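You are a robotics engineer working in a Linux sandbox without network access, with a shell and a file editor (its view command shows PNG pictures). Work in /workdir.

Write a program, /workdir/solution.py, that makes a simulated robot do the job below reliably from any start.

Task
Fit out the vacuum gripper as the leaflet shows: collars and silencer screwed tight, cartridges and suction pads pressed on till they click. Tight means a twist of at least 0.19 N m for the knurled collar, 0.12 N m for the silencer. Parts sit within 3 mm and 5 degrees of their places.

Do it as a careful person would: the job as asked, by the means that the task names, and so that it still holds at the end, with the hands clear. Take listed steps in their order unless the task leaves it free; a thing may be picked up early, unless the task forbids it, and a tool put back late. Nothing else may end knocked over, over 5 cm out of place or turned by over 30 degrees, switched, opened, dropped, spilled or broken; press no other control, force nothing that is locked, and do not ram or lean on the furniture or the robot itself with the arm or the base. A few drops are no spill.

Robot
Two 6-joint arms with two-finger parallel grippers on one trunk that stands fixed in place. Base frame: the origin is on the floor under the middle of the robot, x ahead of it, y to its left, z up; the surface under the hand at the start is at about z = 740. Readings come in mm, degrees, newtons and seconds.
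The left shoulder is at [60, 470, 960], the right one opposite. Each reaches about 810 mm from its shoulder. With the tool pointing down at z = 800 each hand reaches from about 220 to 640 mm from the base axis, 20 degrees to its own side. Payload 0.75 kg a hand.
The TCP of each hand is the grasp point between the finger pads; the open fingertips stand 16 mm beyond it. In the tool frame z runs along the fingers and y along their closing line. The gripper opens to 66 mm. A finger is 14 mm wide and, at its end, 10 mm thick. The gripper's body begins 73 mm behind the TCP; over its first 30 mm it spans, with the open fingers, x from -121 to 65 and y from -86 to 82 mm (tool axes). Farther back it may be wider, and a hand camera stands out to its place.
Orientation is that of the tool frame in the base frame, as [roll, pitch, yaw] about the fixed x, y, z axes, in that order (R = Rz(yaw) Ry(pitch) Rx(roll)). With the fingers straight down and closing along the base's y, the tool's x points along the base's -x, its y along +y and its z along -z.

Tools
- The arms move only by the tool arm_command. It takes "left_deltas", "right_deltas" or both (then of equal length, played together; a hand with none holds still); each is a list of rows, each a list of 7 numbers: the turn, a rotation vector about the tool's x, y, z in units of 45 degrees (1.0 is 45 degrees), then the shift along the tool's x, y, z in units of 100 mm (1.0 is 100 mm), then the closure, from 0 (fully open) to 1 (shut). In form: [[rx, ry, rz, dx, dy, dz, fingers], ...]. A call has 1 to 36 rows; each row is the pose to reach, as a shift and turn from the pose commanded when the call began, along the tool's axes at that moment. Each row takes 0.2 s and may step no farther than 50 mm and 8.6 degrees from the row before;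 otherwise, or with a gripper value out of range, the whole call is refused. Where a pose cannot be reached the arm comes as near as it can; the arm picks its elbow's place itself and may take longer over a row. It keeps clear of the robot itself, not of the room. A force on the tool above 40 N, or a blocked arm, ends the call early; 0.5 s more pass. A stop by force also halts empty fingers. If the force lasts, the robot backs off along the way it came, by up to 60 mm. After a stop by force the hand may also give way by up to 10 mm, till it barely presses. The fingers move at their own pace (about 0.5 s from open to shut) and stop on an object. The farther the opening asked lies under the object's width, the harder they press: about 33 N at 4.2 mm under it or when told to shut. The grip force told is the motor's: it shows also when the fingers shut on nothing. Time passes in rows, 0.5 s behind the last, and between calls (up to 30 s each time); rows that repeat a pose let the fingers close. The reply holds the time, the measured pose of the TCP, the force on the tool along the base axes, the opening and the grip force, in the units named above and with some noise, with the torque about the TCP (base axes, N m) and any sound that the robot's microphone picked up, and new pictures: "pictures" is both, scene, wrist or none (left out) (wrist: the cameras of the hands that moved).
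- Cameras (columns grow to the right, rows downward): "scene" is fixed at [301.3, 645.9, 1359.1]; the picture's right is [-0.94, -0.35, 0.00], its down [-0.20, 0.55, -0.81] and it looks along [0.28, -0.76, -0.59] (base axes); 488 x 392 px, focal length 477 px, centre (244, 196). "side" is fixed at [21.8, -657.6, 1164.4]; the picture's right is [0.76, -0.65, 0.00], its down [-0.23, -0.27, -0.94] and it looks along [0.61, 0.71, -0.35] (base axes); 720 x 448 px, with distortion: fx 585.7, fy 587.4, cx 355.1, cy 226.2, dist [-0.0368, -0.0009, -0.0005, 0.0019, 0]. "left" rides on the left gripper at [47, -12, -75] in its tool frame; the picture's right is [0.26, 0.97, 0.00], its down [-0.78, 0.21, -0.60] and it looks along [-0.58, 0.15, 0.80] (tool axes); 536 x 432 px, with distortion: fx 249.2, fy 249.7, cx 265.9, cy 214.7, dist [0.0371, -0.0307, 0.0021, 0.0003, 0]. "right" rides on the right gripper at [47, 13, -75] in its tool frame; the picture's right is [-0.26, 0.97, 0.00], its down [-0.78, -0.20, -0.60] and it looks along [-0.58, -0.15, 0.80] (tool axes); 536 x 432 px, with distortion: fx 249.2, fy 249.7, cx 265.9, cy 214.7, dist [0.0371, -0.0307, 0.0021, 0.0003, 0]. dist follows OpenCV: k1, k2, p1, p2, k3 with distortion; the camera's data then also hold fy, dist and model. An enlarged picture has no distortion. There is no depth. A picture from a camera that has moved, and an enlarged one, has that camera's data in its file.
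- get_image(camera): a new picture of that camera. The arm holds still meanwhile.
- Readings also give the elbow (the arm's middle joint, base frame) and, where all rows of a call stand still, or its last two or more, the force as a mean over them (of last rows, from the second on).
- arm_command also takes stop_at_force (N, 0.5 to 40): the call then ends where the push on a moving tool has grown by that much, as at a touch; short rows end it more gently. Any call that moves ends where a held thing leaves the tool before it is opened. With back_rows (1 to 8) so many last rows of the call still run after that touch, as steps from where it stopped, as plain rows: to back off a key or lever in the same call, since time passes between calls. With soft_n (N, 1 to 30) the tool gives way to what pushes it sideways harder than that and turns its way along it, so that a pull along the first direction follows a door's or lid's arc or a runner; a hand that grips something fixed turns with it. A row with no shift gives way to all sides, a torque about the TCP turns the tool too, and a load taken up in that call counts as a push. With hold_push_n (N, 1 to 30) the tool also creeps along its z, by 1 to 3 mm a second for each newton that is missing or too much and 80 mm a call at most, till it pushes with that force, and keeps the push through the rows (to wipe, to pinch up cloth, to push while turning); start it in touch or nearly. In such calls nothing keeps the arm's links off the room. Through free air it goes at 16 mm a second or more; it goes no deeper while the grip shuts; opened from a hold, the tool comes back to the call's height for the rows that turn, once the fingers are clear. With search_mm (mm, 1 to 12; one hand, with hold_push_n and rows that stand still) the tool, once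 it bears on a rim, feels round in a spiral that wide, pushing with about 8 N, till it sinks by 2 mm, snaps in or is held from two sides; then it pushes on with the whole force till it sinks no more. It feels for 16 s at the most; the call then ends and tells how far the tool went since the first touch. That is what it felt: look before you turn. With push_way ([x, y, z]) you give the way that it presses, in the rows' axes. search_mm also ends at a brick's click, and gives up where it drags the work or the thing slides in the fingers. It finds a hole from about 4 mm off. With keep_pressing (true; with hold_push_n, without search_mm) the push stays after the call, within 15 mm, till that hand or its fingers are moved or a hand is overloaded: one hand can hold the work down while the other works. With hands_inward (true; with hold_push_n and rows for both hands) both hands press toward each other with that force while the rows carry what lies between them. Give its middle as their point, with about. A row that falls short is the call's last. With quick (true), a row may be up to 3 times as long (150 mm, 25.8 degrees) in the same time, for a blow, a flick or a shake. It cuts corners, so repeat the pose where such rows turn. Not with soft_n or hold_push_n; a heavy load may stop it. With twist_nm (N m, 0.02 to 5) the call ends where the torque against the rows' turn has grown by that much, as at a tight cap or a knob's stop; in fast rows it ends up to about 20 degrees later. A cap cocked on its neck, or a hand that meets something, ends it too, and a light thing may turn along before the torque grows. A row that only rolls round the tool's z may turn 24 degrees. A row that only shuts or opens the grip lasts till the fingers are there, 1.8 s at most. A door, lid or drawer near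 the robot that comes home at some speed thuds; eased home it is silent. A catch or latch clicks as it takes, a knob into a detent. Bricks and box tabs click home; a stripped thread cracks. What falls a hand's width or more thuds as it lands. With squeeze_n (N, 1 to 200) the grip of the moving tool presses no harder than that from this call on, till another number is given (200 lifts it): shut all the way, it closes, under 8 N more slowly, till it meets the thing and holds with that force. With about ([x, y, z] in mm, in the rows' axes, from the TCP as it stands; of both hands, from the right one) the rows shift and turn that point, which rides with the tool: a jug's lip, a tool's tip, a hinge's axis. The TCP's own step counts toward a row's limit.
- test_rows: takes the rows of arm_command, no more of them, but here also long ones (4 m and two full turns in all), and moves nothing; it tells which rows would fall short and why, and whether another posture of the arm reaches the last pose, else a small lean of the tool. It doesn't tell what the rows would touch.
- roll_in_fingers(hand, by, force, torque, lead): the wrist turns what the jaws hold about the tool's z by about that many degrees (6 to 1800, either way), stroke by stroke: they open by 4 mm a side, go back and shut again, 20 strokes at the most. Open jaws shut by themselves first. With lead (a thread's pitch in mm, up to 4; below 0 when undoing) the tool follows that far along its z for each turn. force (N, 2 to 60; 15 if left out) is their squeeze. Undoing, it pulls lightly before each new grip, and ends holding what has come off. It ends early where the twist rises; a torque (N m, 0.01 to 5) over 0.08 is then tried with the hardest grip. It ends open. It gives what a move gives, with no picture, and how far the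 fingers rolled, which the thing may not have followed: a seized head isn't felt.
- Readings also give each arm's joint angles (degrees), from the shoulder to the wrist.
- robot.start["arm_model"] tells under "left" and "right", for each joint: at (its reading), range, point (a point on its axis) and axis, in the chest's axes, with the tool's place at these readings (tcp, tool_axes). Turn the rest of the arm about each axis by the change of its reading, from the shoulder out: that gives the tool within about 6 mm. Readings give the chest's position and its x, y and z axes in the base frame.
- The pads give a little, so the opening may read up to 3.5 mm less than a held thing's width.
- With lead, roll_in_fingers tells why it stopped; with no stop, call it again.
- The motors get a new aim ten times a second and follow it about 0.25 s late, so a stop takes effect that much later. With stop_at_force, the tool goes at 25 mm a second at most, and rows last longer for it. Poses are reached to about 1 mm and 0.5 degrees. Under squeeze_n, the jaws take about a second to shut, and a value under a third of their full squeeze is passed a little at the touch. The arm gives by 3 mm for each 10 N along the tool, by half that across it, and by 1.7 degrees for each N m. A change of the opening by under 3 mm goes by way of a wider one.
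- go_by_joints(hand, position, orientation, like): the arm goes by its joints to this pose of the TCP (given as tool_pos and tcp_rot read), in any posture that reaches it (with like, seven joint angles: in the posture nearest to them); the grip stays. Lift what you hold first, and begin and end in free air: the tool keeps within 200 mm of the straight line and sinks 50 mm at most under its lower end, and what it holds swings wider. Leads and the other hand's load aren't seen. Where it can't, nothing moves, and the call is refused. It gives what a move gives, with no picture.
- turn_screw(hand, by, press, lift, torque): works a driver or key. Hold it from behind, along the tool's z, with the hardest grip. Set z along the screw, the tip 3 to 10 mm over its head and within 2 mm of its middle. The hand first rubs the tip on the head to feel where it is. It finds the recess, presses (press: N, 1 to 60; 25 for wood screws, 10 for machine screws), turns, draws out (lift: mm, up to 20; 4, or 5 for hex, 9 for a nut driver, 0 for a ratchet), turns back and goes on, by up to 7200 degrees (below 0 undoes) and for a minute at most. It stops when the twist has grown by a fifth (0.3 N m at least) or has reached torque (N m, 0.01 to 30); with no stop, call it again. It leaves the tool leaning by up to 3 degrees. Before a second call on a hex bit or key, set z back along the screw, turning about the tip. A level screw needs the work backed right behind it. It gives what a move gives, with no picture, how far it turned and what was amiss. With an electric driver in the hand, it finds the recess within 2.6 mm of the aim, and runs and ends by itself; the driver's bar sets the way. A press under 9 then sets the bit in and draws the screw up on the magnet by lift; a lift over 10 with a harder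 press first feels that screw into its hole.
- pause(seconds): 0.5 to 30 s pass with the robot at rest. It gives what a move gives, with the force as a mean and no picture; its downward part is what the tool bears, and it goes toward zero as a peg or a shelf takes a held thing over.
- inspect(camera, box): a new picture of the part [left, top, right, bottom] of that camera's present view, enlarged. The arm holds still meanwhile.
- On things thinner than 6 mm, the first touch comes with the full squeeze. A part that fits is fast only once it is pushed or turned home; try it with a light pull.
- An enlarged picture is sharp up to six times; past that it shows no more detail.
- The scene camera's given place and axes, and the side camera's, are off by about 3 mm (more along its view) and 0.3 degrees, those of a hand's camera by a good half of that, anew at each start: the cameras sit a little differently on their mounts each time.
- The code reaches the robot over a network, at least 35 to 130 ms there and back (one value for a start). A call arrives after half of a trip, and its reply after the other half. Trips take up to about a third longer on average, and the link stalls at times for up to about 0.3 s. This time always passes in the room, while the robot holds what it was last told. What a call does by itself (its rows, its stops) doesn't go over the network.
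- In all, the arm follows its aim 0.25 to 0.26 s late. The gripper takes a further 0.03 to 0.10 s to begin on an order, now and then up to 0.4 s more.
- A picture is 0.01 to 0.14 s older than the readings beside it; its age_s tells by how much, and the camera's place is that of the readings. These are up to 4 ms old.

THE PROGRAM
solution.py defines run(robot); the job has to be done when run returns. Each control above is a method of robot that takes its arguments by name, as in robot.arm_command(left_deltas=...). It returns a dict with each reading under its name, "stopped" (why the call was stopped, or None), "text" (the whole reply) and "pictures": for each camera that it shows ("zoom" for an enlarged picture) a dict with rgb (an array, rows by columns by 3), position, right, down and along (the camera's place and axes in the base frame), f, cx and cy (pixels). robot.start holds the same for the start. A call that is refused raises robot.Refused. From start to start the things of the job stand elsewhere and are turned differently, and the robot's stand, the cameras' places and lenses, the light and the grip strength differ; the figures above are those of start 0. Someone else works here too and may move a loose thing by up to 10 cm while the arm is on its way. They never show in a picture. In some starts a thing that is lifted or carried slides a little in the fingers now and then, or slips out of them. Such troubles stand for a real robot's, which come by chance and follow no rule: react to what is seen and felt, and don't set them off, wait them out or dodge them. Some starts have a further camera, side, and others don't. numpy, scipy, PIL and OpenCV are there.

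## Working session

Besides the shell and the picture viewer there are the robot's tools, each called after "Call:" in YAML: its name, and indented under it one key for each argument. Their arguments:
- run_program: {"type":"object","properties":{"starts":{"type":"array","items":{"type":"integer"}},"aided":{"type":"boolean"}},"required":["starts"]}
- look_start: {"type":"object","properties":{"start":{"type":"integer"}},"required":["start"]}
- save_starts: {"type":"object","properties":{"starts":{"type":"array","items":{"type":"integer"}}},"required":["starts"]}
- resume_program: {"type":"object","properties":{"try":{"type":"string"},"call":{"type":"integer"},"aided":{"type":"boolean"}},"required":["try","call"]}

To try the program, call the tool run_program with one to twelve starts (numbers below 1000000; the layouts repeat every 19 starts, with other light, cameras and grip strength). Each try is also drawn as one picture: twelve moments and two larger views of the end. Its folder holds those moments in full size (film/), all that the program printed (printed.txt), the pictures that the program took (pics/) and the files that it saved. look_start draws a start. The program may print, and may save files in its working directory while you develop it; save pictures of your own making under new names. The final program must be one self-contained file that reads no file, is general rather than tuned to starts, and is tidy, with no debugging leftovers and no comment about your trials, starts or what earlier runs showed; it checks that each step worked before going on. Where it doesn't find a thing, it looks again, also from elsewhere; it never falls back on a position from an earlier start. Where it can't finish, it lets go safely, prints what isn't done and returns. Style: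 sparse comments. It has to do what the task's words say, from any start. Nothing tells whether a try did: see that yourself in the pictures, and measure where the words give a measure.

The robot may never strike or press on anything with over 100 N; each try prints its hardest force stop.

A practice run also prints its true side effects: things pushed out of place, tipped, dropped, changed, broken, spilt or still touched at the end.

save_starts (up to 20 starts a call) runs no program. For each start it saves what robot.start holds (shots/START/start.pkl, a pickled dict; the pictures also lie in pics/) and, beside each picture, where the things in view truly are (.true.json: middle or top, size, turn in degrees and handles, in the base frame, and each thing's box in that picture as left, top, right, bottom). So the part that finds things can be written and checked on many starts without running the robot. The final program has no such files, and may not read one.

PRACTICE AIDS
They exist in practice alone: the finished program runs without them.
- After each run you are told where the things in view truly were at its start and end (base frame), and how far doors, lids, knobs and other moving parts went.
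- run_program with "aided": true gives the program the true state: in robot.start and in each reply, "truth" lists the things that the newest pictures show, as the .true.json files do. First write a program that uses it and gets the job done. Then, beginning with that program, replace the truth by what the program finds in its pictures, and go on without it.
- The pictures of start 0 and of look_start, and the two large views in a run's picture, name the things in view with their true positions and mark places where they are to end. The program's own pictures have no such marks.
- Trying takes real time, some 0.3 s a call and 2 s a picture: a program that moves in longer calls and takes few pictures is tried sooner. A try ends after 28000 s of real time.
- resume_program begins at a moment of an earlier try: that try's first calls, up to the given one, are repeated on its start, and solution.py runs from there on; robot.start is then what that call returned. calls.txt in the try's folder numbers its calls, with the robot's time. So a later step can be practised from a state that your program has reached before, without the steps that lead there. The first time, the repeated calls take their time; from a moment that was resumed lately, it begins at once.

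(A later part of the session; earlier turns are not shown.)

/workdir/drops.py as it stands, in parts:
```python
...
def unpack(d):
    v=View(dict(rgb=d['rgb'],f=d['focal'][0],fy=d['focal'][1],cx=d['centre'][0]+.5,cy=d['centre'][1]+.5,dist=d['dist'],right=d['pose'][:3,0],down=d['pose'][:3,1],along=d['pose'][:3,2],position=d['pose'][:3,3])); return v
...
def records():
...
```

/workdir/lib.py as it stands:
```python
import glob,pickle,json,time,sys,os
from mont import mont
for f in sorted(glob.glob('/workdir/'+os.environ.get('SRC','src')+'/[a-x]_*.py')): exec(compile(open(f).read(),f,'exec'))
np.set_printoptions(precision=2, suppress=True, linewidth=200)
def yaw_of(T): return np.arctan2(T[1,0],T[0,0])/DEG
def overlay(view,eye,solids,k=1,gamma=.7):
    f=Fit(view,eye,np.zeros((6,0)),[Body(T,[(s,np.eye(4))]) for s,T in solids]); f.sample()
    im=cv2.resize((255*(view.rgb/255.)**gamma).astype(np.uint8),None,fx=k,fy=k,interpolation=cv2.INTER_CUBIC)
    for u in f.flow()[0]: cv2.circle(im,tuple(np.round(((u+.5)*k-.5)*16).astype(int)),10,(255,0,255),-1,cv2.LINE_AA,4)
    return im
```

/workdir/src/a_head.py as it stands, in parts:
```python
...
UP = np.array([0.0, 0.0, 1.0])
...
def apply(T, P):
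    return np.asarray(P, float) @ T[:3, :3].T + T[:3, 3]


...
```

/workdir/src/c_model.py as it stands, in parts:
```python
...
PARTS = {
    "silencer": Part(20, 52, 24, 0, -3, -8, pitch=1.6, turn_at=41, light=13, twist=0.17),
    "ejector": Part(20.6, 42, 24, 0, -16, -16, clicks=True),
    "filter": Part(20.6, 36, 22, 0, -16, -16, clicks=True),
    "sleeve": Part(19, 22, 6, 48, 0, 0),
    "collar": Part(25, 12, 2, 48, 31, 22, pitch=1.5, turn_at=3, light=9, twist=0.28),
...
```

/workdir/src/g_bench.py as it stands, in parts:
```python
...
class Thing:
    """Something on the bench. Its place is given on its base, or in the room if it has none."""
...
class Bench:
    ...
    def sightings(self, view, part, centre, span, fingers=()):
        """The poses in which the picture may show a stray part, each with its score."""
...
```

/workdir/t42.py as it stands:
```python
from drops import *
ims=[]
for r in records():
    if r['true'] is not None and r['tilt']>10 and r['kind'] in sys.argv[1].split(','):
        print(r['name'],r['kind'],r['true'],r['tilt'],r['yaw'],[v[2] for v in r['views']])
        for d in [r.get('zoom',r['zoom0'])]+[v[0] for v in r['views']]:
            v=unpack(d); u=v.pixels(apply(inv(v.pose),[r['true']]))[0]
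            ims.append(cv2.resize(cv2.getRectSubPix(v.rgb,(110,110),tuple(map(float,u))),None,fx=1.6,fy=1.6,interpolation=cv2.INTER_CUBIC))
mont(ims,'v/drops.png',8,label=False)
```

View /workdir/v/drops.png

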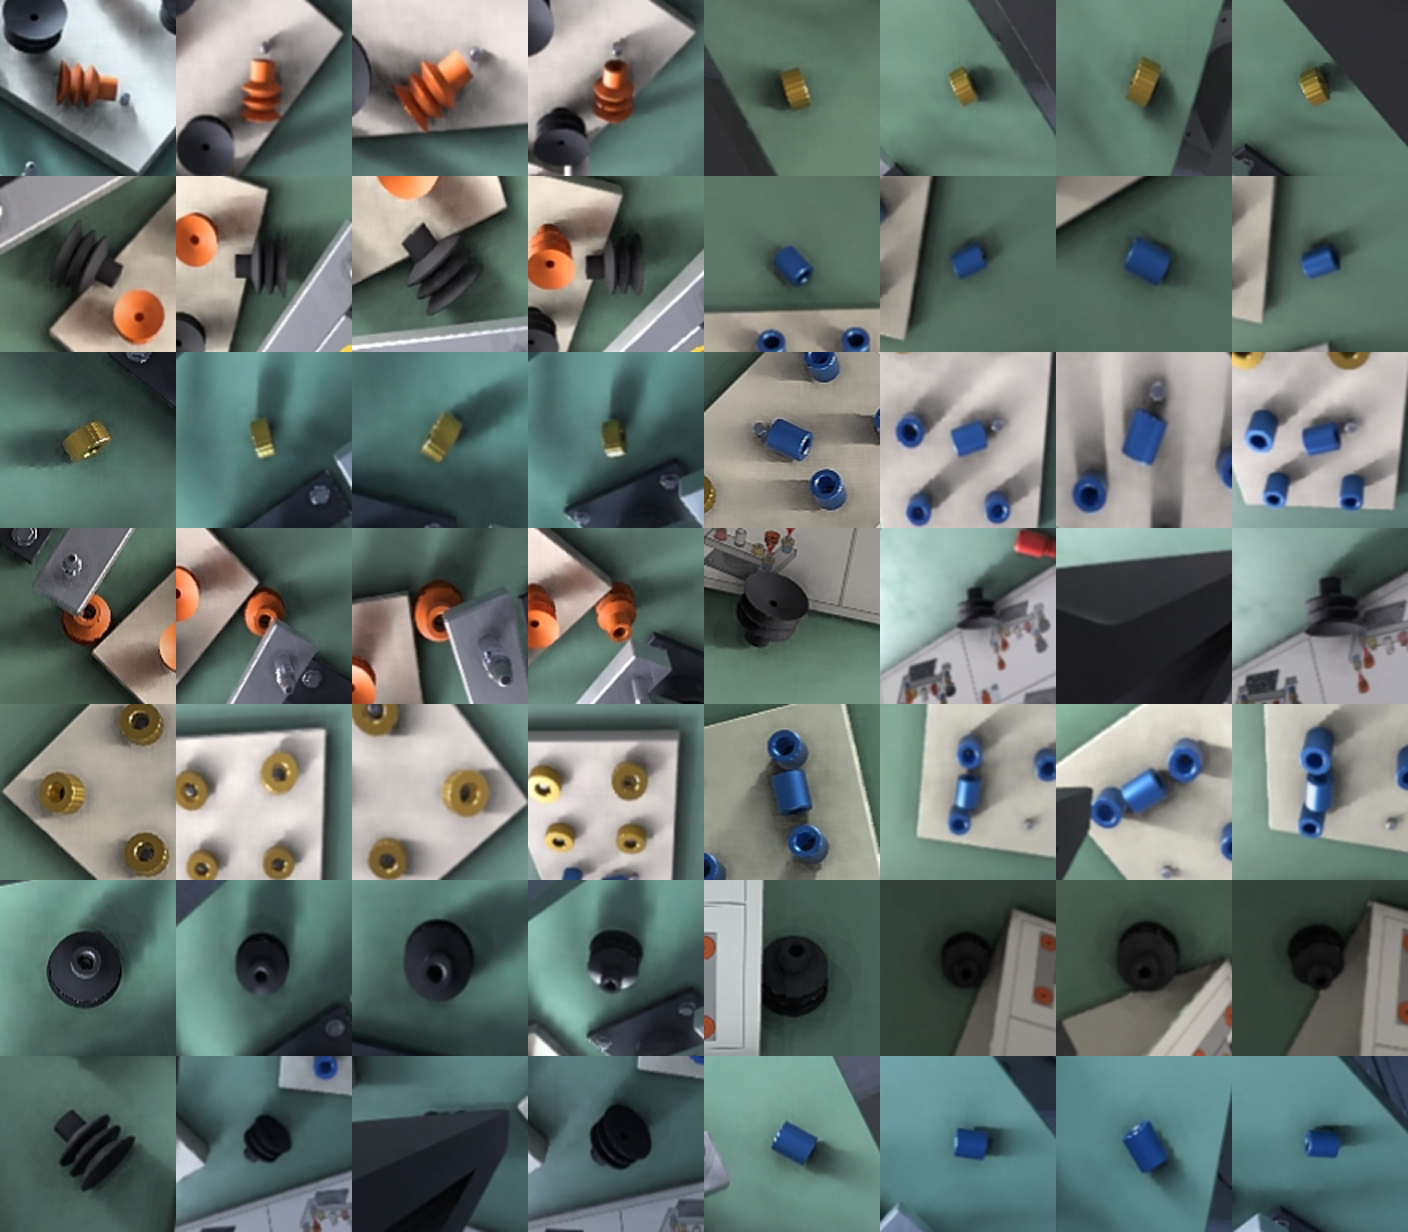

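```bash
cd /workdir; python3 t42.py "ejector,filter,silencer"
```

```text
100.1 silencer [ 580.11 -120.38  750.  ] 91 -74.0 [True, True, True]
100.4 filter [ 616.54 -216.8   764.  ] 90 70.0 [True, True, True]
100.6 ejector [660.16  54.31 750.  ] 90 25.0 [True, True, True]
101.0 filter [604.16 -51.68 751.  ] 90 -142.0 [True, True, True]
102.2 ejector [463.4  -64.41 751.  ] 90 176.0 [True, True, True]
103.1 filter [ 605.43 -229.22  777.  ] 91 105.0 [True, True, True]
103.6 ejector [ 491.06 -112.67  751.  ] 90 -160.0 [True, True, True]
104.3 ejector [658.16 143.29 751.  ] 90 -34.0 [True, True, True]
105.0 silencer [550.96 -97.73 750.  ] 91 75.0 [True, True, True]
107.1 silencer [454.46  -0.63 750.  ] 91 -23.0 [True, True, True]
107.6 ejector [532.01  -2.26 751.  ] 90 -8.0 [True, True, True]
108.4 silencer [ 672.96 -204.63  776.  ] 90 58.0 [True, True, True]
108.5 ejector [ 485.31 -161.29  756.  ] 109 -164.0 [True, True, True]
110.3 filter [ 391.65 -369.33  765.  ] 90 79.0 [True, True, True]
```

View /workdir/v/drops.png

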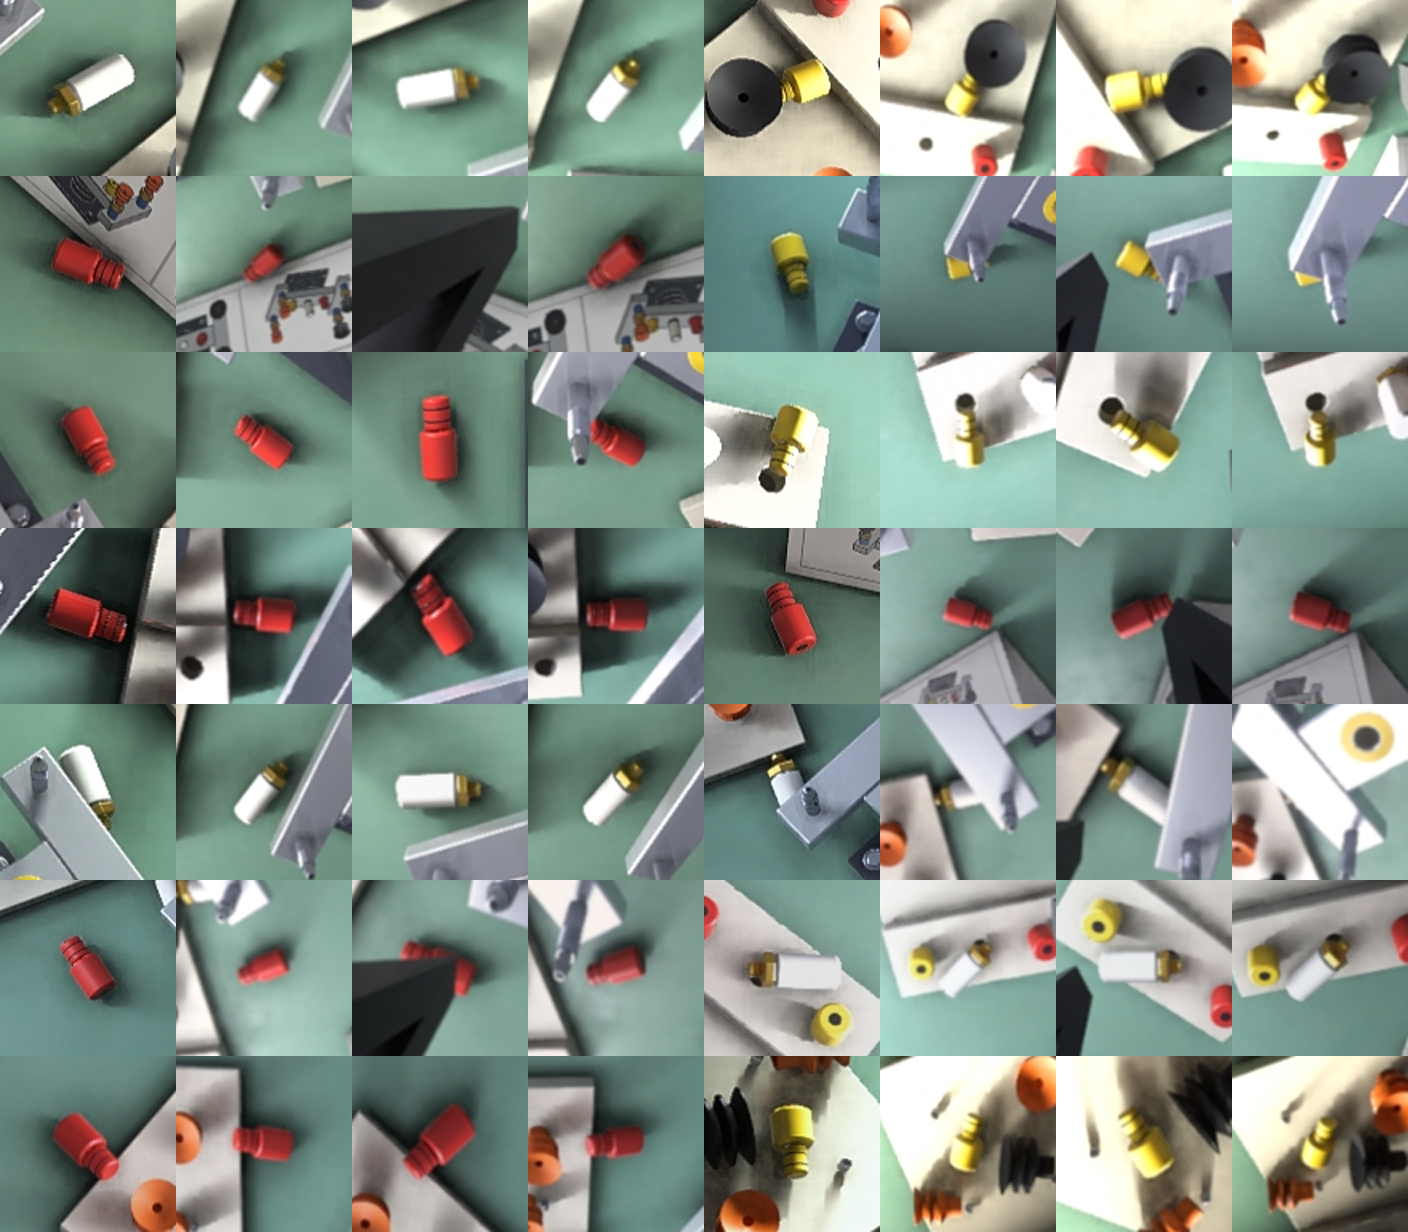

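```bash
cd /workdir; cat > t43.py <<'E'
from drops import *
def err(r,T):
    h=PARTS[r['kind']].height; d=np.linalg.norm(apply(T,UP*h/2)-r['true']); t=np.degrees(np.arccos(np.clip(T[2,2],-1,1)))
    tt=r['tilt']
    if r['kind'] in('sleeve','collar'): t,tt=min(t,180-t),min(tt,180-tt)
    return d,abs(t-tt)
if __name__=='__main__':
  for k,r in enumerate(records()):
    if r['true'] is None or k%2!=int(sys.argv[1]): continue
    b=r['bench']; b.scene=unpack(r['scene']); b.first_scene=unpack(r['before']); part=Thing(r['kind'],None); s=''; t0=time.process_time()
    for d,fing,span in [(r.get('zoom',r['zoom0']),(),160)]+[(v[0],v[1],50) for v in r['views']]:
        v=unpack(d); c=r['drop'] if span>100 else r['true']
        f=sorted(b.sightings(v,part,c,span,fing),key=first)[::-1]
        good=[i for i,(sc,T) in enumerate(f) if err(r,T)[0]<7 and err(r,T)[1]<30]
        s+=' | %s'%('#%d %.2f/%.2f'%(good[0],f[good[0]][0],f[0][0]) if good else '-- %.2f'%(f[0][0] if f else 0))
    print(r['name'],r['kind'],r['true'][2],r['tilt'],'H'*r.get('home',0),s,'%.1fs'%(time.process_time()-t0),flush=True)
E
(python3 t43.py 0 > o1.txt 2>&1 &); python3 t43.py 1 > o2.txt 2>&1; sleep 5; cat o1.txt o2.txt | sort -k2,2
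```

```text
100.2 collar 760.0 0 H  | #0 0.38/0.38 | #0 0.44/0.44 | #0 0.19/0.19 | #0 0.54/0.54 1.1s
101.6 collar 746.0 0   | #0 0.81/0.81 | #0 0.86/0.86 | #0 0.68/0.68 | #0 0.95/0.95 1.4s
102.1 collar 752.0 90   | #0 0.88/0.88 | #0 0.82/0.82 | #0 0.80/0.80 | #0 0.80/0.80 1.3s
103.5 collar 752.0 90   | #0 0.64/0.64 | #0 0.78/0.78 | #0 0.68/0.68 | #0 0.64/0.64 1.3s
104.5 collar 764.0 23   | -- 0.55 | -- 0.74 | -- 0.58 | -- 0.71 0.9s
106.3 collar 746.0 0   | #0 0.51/0.51 | #0 0.81/0.81 | #0 0.66/0.66 | #0 0.74/0.74 1.5s
107.4 collar 760.0 0   | #0 0.61/0.61 | #0 0.82/0.82 | #0 0.71/0.71 | #0 0.85/0.85 0.9s
108.3 collar 746.0 0   | #0 0.73/0.73 | #0 0.85/0.85 | #0 0.64/0.64 | #0 0.88/0.88 1.4s
110.2 collar 746.0 0   | -- 0.03 | -- 0.00 | -- -0.08 | -- 0.01 1.3s
111.4 collar 760.0 0 H  | #0 0.42/0.42 | #0 0.39/0.39 | #0 0.29/0.29 | #0 0.53/0.53 1.0s
115.3 collar 810.0 0   | #0 0.61/0.61 | #0 0.63/0.63 | #1 0.44/0.55 | #1 0.28/0.29 1.7s
100.6 ejector 750.0 90   | #0 0.81/0.81 | #1 0.69/0.72 | #2 -0.32/-0.08 | #0 0.73/0.73 2.1s
101.2 ejector 771.0 2 H  | -- 0.46 | -- 0.28 | -- 0.16 | -- 0.29 2.1s
102.2 ejector 751.0 90   | #0 0.85/0.85 | #0 0.86/0.86 | #0 0.85/0.85 | #0 0.78/0.78 2.1s
103.6 ejector 751.0 90   | #0 0.86/0.86 | #0 0.88/0.88 | #0 0.83/0.83 | #0 0.80/0.80 2.2s
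104.3 ejector 751.0 90   | -- 0.56 | #0 0.82/0.82 | #0 0.77/0.77 | #0 0.74/0.74 2.3s
105.5 ejector 771.0 3 H  | -- 0.60 | -- 0.52 | -- 0.47 | -- 0.45 2.4s
106.5 ejector 771.0 3 H  | -- 0.43 | -- 0.37 | -- 0.31 | -- 0.29 2.5s
107.6 ejector 751.0 90   | #4 0.61/0.73 | #0 0.71/0.71 | #0 0.74/0.74 | #0 0.65/0.65 2.2s
108.5 ejector 756.0 109   | #0 0.72/0.72 | #0 0.75/0.75 | #0 0.76/0.76 | #0 0.70/0.70 1.9s
111.1 ejector 771.0 3 H  | -- 0.54 | -- 0.31 | -- 0.29 | -- 0.26 2.4s
115.5 ejector 771.0 3 H  | -- 0.38 | -- 0.27 | -- 0.19 | -- 0.27 2.1s
100.4 filter 764.0 90   | #0 0.81/0.81 | #3 0.42/0.51 | #1 0.58/0.68 | #1 0.58/0.67 1.9s
101.0 filter 751.0 90   | #0 0.91/0.91 | #0 0.84/0.84 | #0 0.90/0.90 | #2 0.21/0.32 3.0s
102.4 filter 768.0 0 H  | -- 0.41 | -- 0.32 | -- 0.34 | -- 0.25 2.2s
103.1 filter 777.0 91   | #0 0.59/0.59 | #1 0.51/0.75 | #0 0.58/0.58 | #0 0.68/0.68 2.1s
104.6 filter 768.0 0 H  | -- 0.66 | -- 0.48 | -- 0.35 | -- 0.39 2.1s
105.3 filter 768.0 0 H  | -- 0.49 | -- 0.28 | -- 0.32 | -- 0.49 2.1s
106.6 filter 772.0 0   | #0 0.77/0.77 | #0 0.75/0.75 | #1 0.76/0.81 | #0 0.89/0.89 2.5s
107.3 filter 768.0 0 H  | -- 0.46 | -- 0.27 | -- 0.31 | -- 0.22 2.2s
110.3 filter 765.0 90   | #0 0.71/0.71 | #0 0.67/0.67 | #0 0.70/0.70 | #0 0.84/0.84 2.2s
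111.3 filter 772.0 0   | #0 0.88/0.88 | #0 0.83/0.83 | #0 0.84/0.84 | #0 0.90/0.90 2.0s
115.4 filter 822.0 0   | #1 0.81/0.82 | #0 0.79/0.79 | #0 0.47/0.47 | #0 0.88/0.88 2.6s
100.5 large pad 758.0 0   | #0 0.74/0.74 | #0 0.67/0.67 | #0 0.73/0.73 | #0 0.75/0.75 2.4s
102.3 large pad 762.0 92   | #0 0.54/0.54 | #0 0.52/0.52 | #0 0.50/0.50 | #0 0.57/0.57 2.0s
103.0 large pad 772.0 0 H  | #0 0.48/0.48 | #0 0.43/0.43 | #0 0.44/0.44 | #0 0.38/0.38 2.3s
104.4 large pad 759.0 33   | -- 0.31 | -- 0.47 | -- 0.00 | -- 0.41 2.5s
105.1 large pad 758.0 0   | #0 0.82/0.82 | #0 0.79/0.79 | #0 0.82/0.82 | #0 0.78/0.78 2.4s
106.1 large pad 758.0 180   | #1 0.77/0.83 | #0 0.59/0.59 | #0 0.59/0.59 | #0 0.70/0.70 2.7s
107.2 large pad 758.0 0   | #0 0.77/0.77 | #0 0.79/0.79 | #0 0.72/0.72 | #0 0.76/0.76 2.3s
110.1 large pad 758.0 180   | -- 0.52 | #1 0.53/0.55 | #0 0.57/0.57 | #0 0.56/0.56 2.6s
115.0 large pad 759.0 85   | -- 0.08 | #0 0.79/0.79 | -- 0.23 | #0 0.75/0.75 2.5s
100.1 silencer 750.0 91   | #0 0.78/0.78 | #0 0.71/0.71 | #0 0.72/0.72 | #0 0.75/0.75 2.3s
101.1 silencer 780.0 0   | #1 0.56/0.67 | #3 0.57/0.62 | #2 0.49/0.55 | #0 0.47/0.47 1.8s
102.0 silencer 784.0 0 H  | -- 0.32 | -- 0.23 | -- 0.18 | -- 0.29 1.7s
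103.3 silencer 784.0 0 H  | -- 0.34 | -- 0.23 | -- 0.19 | -- 0.34 2.1s
104.1 silencer 784.0 0 H  | -- 0.28 | -- 0.40 | -- 0.32 | -- 0.34 1.8s
105.0 silencer 750.0 91   | #0 0.71/0.71 | #0 0.62/0.62 | #0 0.62/0.62 | #0 0.57/0.57 2.4s
106.4 silencer 784.0 0 H  | -- 0.34 | -- 0.27 | -- 0.22 | -- 0.25 2.0s
107.1 silencer 750.0 91   | -- 0.83 | -- 0.47 | #1 0.43/0.48 | -- 0.20 2.5s
108.4 silencer 776.0 90   | #0 0.51/0.51 | #0 0.50/0.50 | #0 0.45/0.45 | #0 0.48/0.48 1.8s
110.5 silencer 830.0 0   | #1 0.70/0.75 | #0 0.66/0.66 | #0 0.61/0.61 | #0 0.60/0.60 2.8s
115.2 silencer 780.0 0   | #1 0.62/0.62 | #1 0.62/0.66 | #0 0.70/0.70 | #0 0.69/0.69 2.3s
100.3 sleeve 765.0 0   | -- -0.19 | #0 0.80/0.80 | #0 0.73/0.73 | #0 0.73/0.73 0.8s
101.3 sleeve 765.0 0 H  | #0 0.55/0.55 | #0 0.41/0.41 | #0 0.49/0.49 | #0 0.40/0.40 1.0s
102.5 sleeve 749.0 90   | -- 0.20 | #0 0.73/0.73 | #0 0.74/0.74 | #0 0.77/0.77 1.1s
103.4 sleeve 765.0 0   | #0 0.82/0.82 | #0 0.86/0.86 | #1 0.59/0.62 | #0 0.75/0.75 1.0s
104.0 sleeve 763.0 90   | #0 0.83/0.83 | #0 0.91/0.91 | #0 0.74/0.74 | #0 0.83/0.83 1.0s
105.2 sleeve 763.0 90   | #0 0.82/0.82 | #0 0.79/0.79 | #0 0.79/0.79 | #0 0.70/0.70 1.0s
106.0 sleeve 815.0 0   | #0 0.80/0.80 | #0 0.70/0.70 | #0 0.50/0.50 | #0 0.71/0.71 1.5s
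107.0 sleeve 765.0 0 H  | #0 0.54/0.54 | #0 0.54/0.54 | #0 0.57/0.57 | #0 0.52/0.52 1.1s
108.1 sleeve 765.0 0 H  | #0 0.49/0.49 | #0 0.49/0.49 | #0 0.33/0.33 | #0 0.35/0.35 0.8s
110.0 sleeve 765.0 0 H  | #0 0.43/0.43 | #0 0.50/0.50 | #0 0.47/0.47 | #0 0.44/0.44 1.2s
111.6 sleeve 765.0 0   | #0 0.84/0.84 | #0 0.81/0.81 | #0 0.73/0.73 | #0 0.81/0.81 0.8s
115.1 sleeve 749.0 90   | #0 0.92/0.92 | #0 0.83/0.83 | #0 0.74/0.74 | #0 0.72/0.72 1.5s
100.0 small pad 758.0 0   | #0 0.92/0.92 | #0 0.90/0.90 | #0 0.90/0.90 | #0 0.83/0.83 2.4s
101.4 small pad 768.0 86   | #0 0.67/0.67 | #0 0.76/0.76 | #0 0.70/0.70 | #0 0.75/0.75 2.2s
103.2 small pad 772.0 0   | #0 0.94/0.94 | #0 0.93/0.93 | #0 0.88/0.88 | #0 0.77/0.77 2.1s
104.2 small pad 758.0 180   | #0 0.88/0.88 | #0 0.86/0.86 | #0 0.86/0.86 | #0 0.80/0.80 2.4s
105.4 small pad 758.0 0   | #0 0.93/0.93 | #0 0.96/0.96 | #0 0.95/0.95 | #0 0.90/0.90 2.4s
106.2 small pad 772.0 0 H  | #0 0.61/0.61 | #0 0.50/0.50 | #0 0.57/0.57 | #0 0.46/0.46 2.4s
107.5 small pad 758.0 1   | #0 0.82/0.82 | #0 0.84/0.84 | #0 0.93/0.93 | #0 0.85/0.85 2.3s
108.2 small pad 772.0 0   | #0 0.83/0.83 | #0 0.91/0.91 | #0 0.85/0.85 | #0 0.82/0.82 2.1s
110.4 small pad 758.0 0   | #0 0.83/0.83 | #0 0.83/0.83 | #0 0.86/0.86 | #0 0.75/0.75 2.4s
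111.5 small pad 772.0 0 H  | #0 0.62/0.62 | #0 0.56/0.56 | #0 0.58/0.58 | #0 0.46/0.46 2.6s
115.6 small pad 772.0 0 H  | #0 0.47/0.47 | #0 0.52/0.52 | #0 0.43/0.43 | #0 0.44/0.44 2.3s
```

```bash
cd /workdir; ls; wc -l src/*; cat build.sh; cat src/a_head.py src/b_shape.py src/c_model.py
```

```text
G.pkl
__pycache__
base0.py
build.sh
calib_shapes.py
dev.py
drops.py
e0.py
e1.py
e10.py
e11.py
e2.py
e3.py
e4.py
e5.py
e6.py
e7.py
e8.py
e9.py
ed.py
hp.pkl
kin0.py
lib.py
mont.py
o1.txt
o2.txt
o38.txt
par.pkl
par2.pkl
pics
replay.py
runs
shots
showlog.py
sl.py
so.sh
solution.py
src
src_013
src_019
start0
t1.py
t10.py
t11.py
t12.py
t13.py
t14.py
t15.py
t16.py
t17.py
t18.py
t19.py
t2.py
t20.py
t21.py
t22.py
t23.py
t24.py
t25.py
t26.py
t27.py
t28.py
t29.py
t3.py
t30.py
t31.py
t32.py
t33.py
t34.py
t35.py
t36.py
t37.py
t38.py
t39.py
t4.py
t40.py
t41.py
t42.py
t43.py
t5.py
t6.py
t7.py
t8.py
t9.py
tools.py
v
   64 src/a_head.py
   92 src/b_shape.py
  168 src/c_model.py
  220 src/d_see.py
   48 src/e_hunt.py
  221 src/f_arm.py
  206 src/g_bench.py
  114 src/h_plan.py
  253 src/i_hand.py
  262 src/j_job.py
   10 src/y_run.py
 1658 total
#!/bin/bash
# usage: build.sh [extra files]
cd /workdir; cat src/[a-y]_*.py "$@" > solution.py; python3 -m py_compile solution.py && wc -l solution.py
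"""Fits out the vacuum gripper: silencer, cartridges, sleeves, collars, suction pads."""
from dataclasses import dataclass
from functools import lru_cache
from itertools import chain

import cv2
import numpy as np
from scipy.spatial.transform import Rotation

cv2.setNumThreads(1)
UP = np.array([0.0, 0.0, 1.0])
DEG = np.pi / 180


def rot(v):
    return cv2.Rodrigues(np.asarray(v, float))[0]


def rotvec(R):
    return Rotation.from_matrix(R).as_rotvec()


def frame(R=None, p=(0, 0, 0)):
    T = np.eye(4)
    if R is not None:
        T[:3, :3] = R
    T[:3, 3] = p
    return T


def inv(T):
    return frame(T[:3, :3].T, -T[:3, :3].T @ T[:3, 3])


def apply(T, P):
    return np.asarray(P, float) @ T[:3, :3].T + T[:3, 3]


def nudge(T, d):
    """Shift by d[:3] and turn by d[3:] about the frame's own origin, in outer axes."""
    return frame(rot(d[3:]) @ T[:3, :3], T[:3, 3] + d[:3])


def gap(A, B):
    """The nudge that takes B to A."""
    return np.r_[A[:3, 3] - B[:3, 3], rotvec(A[:3, :3] @ B[:3, :3].T)]


def flat(x, y, yaw=0.0, z=0.0):
    return frame(rot(UP * yaw), (x, y, z))


def slant(T):
    return np.arccos(min(abs(T[2, 2]), 1)) / DEG


def unit(v):
    return v / np.maximum(np.linalg.norm(v, axis=-1, keepdims=True), 1e-9)


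def first(row):
    return row[0]


# ---------------------------------------------------------------- shapes

class Shape:
    """Boxes and turned solids, with points along the edges that a camera can see."""

    def __init__(self):
        self.edges = np.zeros((0, 7))
        self.boxes = np.zeros((0, 6))
        self.cones = np.zeros((0, 7))
        self.blocks = np.zeros((0, 6))
        self.tints = []

    def mark(self, P, tangent, weight):
        rows = np.c_[P, np.broadcast_to(tangent, P.shape), np.full(len(P), weight)]
        self.edges = np.vstack([self.edges, rows])

    def line(self, a, b, n, weight):
        a, b = np.array(a, float), np.array(b, float)
        self.mark(a + ((np.arange(n) + 0.5) / n)[:, None] * (b - a), unit(b - a), weight)

    def box(self, lo, hi, counts, weight):
        self.boxes = np.vstack([self.boxes, np.r_[lo, hi]])
        for k, n in enumerate(counts):
            i, j = (k + 1) % 3, (k + 2) % 3
            for u in (lo[i], hi[i]):
                for v in (lo[j], hi[j]):
                    a, b = np.array(lo, float), np.array(hi, float)
                    a[i] = b[i] = u
                    a[j] = b[j] = v
                    if n:
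                        self.line(a, b, n, weight)
        return self

    def circle(self, r, z, n, weight=1.0, at=(0, 0)):
        a = (np.arange(n) + 0.5) * 2 * np.pi / n
        c, s = np.cos(a), np.sin(a)
        self.mark(np.c_[at[0] + r * c, at[1] + r * s, np.full(n, z)], np.c_[-s, c, 0 * a], weight)
        return self

    def cone(self, r0, z0, r1, z1, n, at=(0, 0)):
        self.cones = np.vstack([self.cones, [at[0], at[1], r0, z0, r1, z1, n]])
        return self

    def tint(self, hue, point):
        self.tints.append((hue, point))
        return self

    def outline(self, eye):
        """Edge points, tangents and weights, with the silhouettes seen from eye."""
        cones = np.repeat(self.cones, self.cones[:, 6].astype(int), axis=0)
        if not len(cones):
            return self.edges
        x, y, r0, z0, r1, z1, _ = cones.T
        u = np.concatenate([(np.arange(n) + 0.5) / max(n, 1) for n in self.cones[:, 6].astype(int)])
        r, z, slope = r0 + u * (r1 - r0), z0 + u * (z1 - z0), (r1 - r0) / (z1 - z0)
        cos = (r + slope * (eye[2] - z)) / np.hypot(eye[0] - x, eye[1] - y)
        rows = [self.edges]
        for side in (-1, 1):
            a = np.arctan2(eye[1] - y, eye[0] - x) + side * np.arccos(np.clip(cos, -1, 1))
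            c, s = np.cos(a), np.sin(a)
            rows.append(np.c_[x + r * c, y + r * s, z, unit(np.c_[slope * c, slope * s, 1 + 0 * c]),
                              abs(cos) < 0.85])
        return np.vstack(rows)

    def distance(self, P, rise=0.0):
        """How far each point stays outside the shape while it rises that far."""
        x, y, r0, z0, r1, z1, _ = self.cones.T
        side = np.hypot(P[:, :1] - x, P[:, 1:2] - y) - np.maximum(r0, r1)
        round_ones = np.stack([side, np.maximum(z0 - rise - P[:, 2:], P[:, 2:] - z1), 0 * side - 99], 2)
        b = np.vstack([self.boxes, self.blocks]) - [0, 0, rise, 0, 0, 0]
        d = np.concatenate([np.maximum(b[:, :3] - P[:, None], P[:, None] - b[:, 3:]), round_ones], 1)
        return (np.linalg.norm(np.maximum(d, 0), axis=2) + np.minimum(d.max(2), 0)).min(1)

    def hides(self, P, eye, skin=0.25):
        """Which of the points P lie behind this shape, seen from eye."""
        d = eye - P
        d = np.where(abs(d) < 1e-6, 1e-6, d)
        hidden = np.zeros(len(P), bool)
        for b in self.boxes:
            t0, t1 = (b[:3] + skin - P) / d, (b[3:] - skin - P) / d
            hidden |= np.maximum(np.minimum(t0, t1).max(1), 0) < np.minimum(np.maximum(t0, t1).min(1), 1)
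        if len(self.cones):
            x, y, r0, z0, r1, z1, _ = self.cones.T
            t0, t1 = (z0 + skin - P[:, 2:]) / d[:, 2:], (z1 - skin - P[:, 2:]) / d[:, 2:]
            lo, hi = np.maximum(np.minimum(t0, t1), 0), np.minimum(np.maximum(t0, t1), 1)
            ex, ey, dx, dy = P[:, :1] - x, P[:, 1:2] - y, d[:, :1], d[:, 1:2]
            t = np.clip(-(ex * dx + ey * dy) / (dx * dx + dy * dy), lo, hi)
            r = r0 + (r1 - r0) * (P[:, 2:] + t * d[:, 2:] - z0) / (z1 - z0) - skin
            hidden |= ((lo < hi) & ((ex + t * dx) ** 2 + (ey + t * dy) ** 2 < r * r)).any(1)
        return hidden


# ---------------------------------------------------------------- the things of the job (mm)

TABLE = 740.0
TOP = 64.0
POSTS = [(x, y) for y in (88, -88) for x in (50, -50)]
RED, ORANGE, BRASS, YELLOW, BLUE = 1, 19, 43, 52, 219
HERE = np.eye(4)


def frame_shape():
    s = Shape().box((-22, -74, TOP - 22), (22, 74, TOP - 0.5), (0, 30, 0), 0.7)
    s.box((-49.3, -59.6, 0), (49.3, 59.6, 8), (18, 20, 0), 0.5).cone(24, 8, 24, 42, 0)
    s.box((-67.8, 73.5, TOP - 18), (67.8, 102.8, TOP), (26, 6, 4), 0.7)
    s.box((-67.8, -102.8, TOP - 18), (67.8, -73.5, TOP), (26, 6, 4), 0.7)
    for at in POSTS:
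        s.cone(4.9, TOP, 4.9, TOP + 35.5, 12, at).circle(4.9, TOP, 14, 0.7, at)
        s.cone(4.0, TOP + 41, 1.9, TOP + 48.2, 4, at).circle(1.9, TOP + 48.2, 10, 0.7, at)
    for hue, y, bore in ((RED, 44, 9.1), (YELLOW, -44, 6.5)):
        s.circle(13.3, TOP + 0.2, 36, 1.5, (0, y)).circle(bore, TOP + 0.2, 24, 1.0, (0, y))
        for x in (-11, 11):
            s.tint(hue, (x, y, TOP)).tint(hue, (0, y + x, TOP))
    return s.circle(5.1, TOP - 0.7, 16)


def ring_shape(r, h, hue):
    s = Shape().cone(r, 0, r, h, int(h / 3)).tint(hue, (0, 0, h / 2))
    return s.circle(r - 0.4, 0, 26).circle(r - 0.4, h, 26).circle(5, h, 16, 0.6)


def pad_shape(lip, ridge):
    s = Shape().cone(8, 0, 8, 11, 4).circle(8, 0, 20).cone(ridge - 5, 11, ridge - 5, 35, 0)
    for z in (16.4, 24.8):
        s.cone(ridge, z - 1, ridge, z + 1, 0).circle(ridge, z, 36)
    return s.cone(lip, 35, lip, 36, 0).circle(lip, 36, 44).circle(2.7, 30, 14)


def cartridge_shape(h, stub, hue):
    s = Shape().cone(stub, 0, stub, 16, 4).cone(10.3, 16, 10.3, h - 1.5, 8).tint(hue, (0, 0, h - 8))
    return s.circle(10.3, 16, 26).circle(8.6, h, 26, 0.6).circle(3.8, h, 14)


def silencer_shape():
    s = Shape().cone(4.9, 0, 4.9, 8, 3).cone(9, 8, 9, 14, 0).cone(10, 14, 10, 50.5, 12)
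    return s.circle(7.6, 52, 26, 0.6).circle(9.9, 50, 26).circle(10, 14, 26, 0.5)


def leaflet_shape():
    s = Shape()
    s.line((0, -210, 2), (0, 210, 2), 50, 1.0)
    for y in (-210, 210):
        s.line((0, y, 2), (150, y, 262), 25, 1.0)
    s.blocks = np.array([(0.577 * z - 5, -215, z, 260, 215, z + 22) for z in range(0, 264, 22)], float)
    return s


SHAPES = {
    "frame": frame_shape(),
    "leaflet": leaflet_shape(),
    "sleeve board": Shape().box((-114.5, -64.5, 0), (114.5, 64.5, 14.2), (40, 24, 3), 0.6),
    "pad board": Shape().box((-114.4, -74.5, 0), (51, 74.5, 14), (30, 26, 3), 0.6)
    .box((51, -74.5, 0), (114.4, 74.5, 26), (12, 26, 4), 0.6),
    "sleeve": ring_shape(9.5, 22, BLUE),
    "collar": ring_shape(12.5, 12, BRASS),
    "large pad": pad_shape(21, 19.2),
    "small pad": pad_shape(15, 13.7).tint(ORANGE, (0, 0, 30)),
    "ejector": cartridge_shape(42, 7.5, RED),
    "filter": cartridge_shape(36, 6, YELLOW),
    "silencer": silencer_shape(),
}
STOCK = {
    "sleeve board": [("collar" if x < 0 else "sleeve", x, y, 14) for x in (-84, -28, 28, 84) for y in (-30, 30)],
    "pad board": [("large pad", -78, -36, 14), ("large pad", -4, 36, 14), ("small pad", -78, 36, 14),
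                  ("small pad", -4, -36, 14), ("ejector", 80, 48, 10), ("silencer", 80, 0, 18),
                  ("filter", 80, -48, 10)],
}

LEAFLET = [("silencer", (0, 0)), ("ejector", (0, 44)), ("filter", (0, -44))] + [
    (kind, at) for kind, posts in (("sleeve", POSTS), ("collar", POSTS), ("large pad", POSTS[:2]),
                                   ("small pad", POSTS[2:])) for at in posts]


@dataclass
class Part:
    """Sizes of a part, and the heights of its foot over the fixture as it goes on."""
    width: float
    height: float
    pinch: float
    mouth: float
    rest: float
    home: float
    clicks: bool = False
    pitch: float = 0.0
    turn_at: float = 0.0
    light: float = 0.0
    twist: float = 0.0

    @property
    def depth(self):
        return self.mouth - self.rest

    @property
    def turns(self):
        return (self.rest - self.home) / self.pitch


PARTS = {
    "silencer": Part(20, 52, 24, 0, -3, -8, pitch=1.6, turn_at=41, light=13, twist=0.17),
    "ejector": Part(20.6, 42, 24, 0, -16, -16, clicks=True),
    "filter": Part(20.6, 36, 22, 0, -16, -16, clicks=True),
    "sleeve": Part(19, 22, 6, 48, 0, 0),
    "collar": Part(25, 12, 2, 48, 31, 22, pitch=1.5, turn_at=3, light=9, twist=0.28),
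    "large pad": Part(42, 36, 15, 48, 36, 36, clicks=True),
    "small pad": Part(30, 36, 15, 48, 36, 36, clicks=True),
}


def resting_ways(kind):
    """The poses in which a fallen part can lie on a level surface, each with the headings that differ."""
    spec = PARTS[kind]
    ways = [(HERE, [0.0])]
    if kind not in ("sleeve", "collar"):
        ways.append((frame(rot((np.pi, 0, 0)), UP * spec.height), [0.0]))
    lying = frame(rot((0, np.pi / 2, 0)), (-spec.height / 2, 0, spec.width / 2))
    return ways + [(lying, np.arange(0, 180 * len(ways), 15) * DEG)]


# Edges of one finger, in tool axes from the middle of the opening; the tips pinch at PINCH.
TIP_NEAR, TIP_FAR, TIP_SLOT = (8.28, 0.28, 17.72), (-1.51, -0.12, 16.32), (1.87, 1.97, -0.94)
FINGER_EDGES = [(TIP_FAR, TIP_NEAR, 6), (TIP_FAR, (-17.98, 4.44, -30), 22), (TIP_NEAR, (17.04, 5.49, -30), 14),
                (TIP_NEAR, (17.7, 22.37, -30), 20), (TIP_SLOT, (7.86, 4.69, -30), 12),
                (TIP_SLOT, (-8.04, 4.64, -30), 12)]
FINGER_SECTIONS = [(17.7, -1.8, 8.5, 0, 2), (-36, -20.5, 19.5, 4.5, 25), (-46, -30, 28, 5, 26), (-70, -30, 28, 6, 26)]
PINCH = np.array([3.0, 0.0, 16.5])


def finger_shape(opening):
    s = Shape()
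    for side in (-1, 1):
        for a, b, n in FINGER_EDGES:
            s.line(*((np.array([a, b]) + [0, opening / 2, 0]) * [1, side, 1]), n, 1.0)
    return s


def finger_pieces(opening):
    """The corners of the convex pieces of both fingers."""
    return [np.array([(x, side * (opening / 2 + y), z) for z, *xy in piece for x in xy[:2] for y in xy[2:]])
            for side in (-1, 1) for piece in (FINGER_SECTIONS[:2], FINGER_SECTIONS[1:])]


@lru_cache(maxsize=None)
def hand_points(hand, opening):
    """Points all over the gripper, each with the room that it is to keep."""
    side = 1 if hand == "right" else -1
    boxes = [(-25, -86, -103, 25, 86, -72), (-38, -50, -103, 38, 50, -96), (42, 0, -95, 66, 28 * side, -70),
             (-125, -23, -145, -65, 23, -95), (-65, -23, -145, 35, 23, -110)]
    slices = []
    for x0, y0, z0, x1, y1, z1 in boxes:
        slices += [(z, x0, x1, y0, y1, 9) for z in np.linspace(z0, z1, 4)]
    sections = np.array(FINGER_SECTIONS[::-1])
    for z in np.r_[17.7:-73:-6]:
        x0, x1, y0, y1 = (np.interp(z, sections[:, 0], sections[:, k]) for k in range(1, 5))
        slices += [(z, x0, x1, way * (opening / 2 + y0), way * (opening / 2 + y1), 8) for way in (-1, 1)]
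    P = np.array([(x, y, z) for z, x0, x1, y0, y1, step in slices
                  for x in np.linspace(x0, x1, int(abs(x1 - x0) / step) + 2)
                  for y in np.linspace(y0, y1, int(abs(y1 - y0) / step) + 2)])
    return P, np.interp(P[:, 2], (-70, 0, 12), (10, 3, 0))
```

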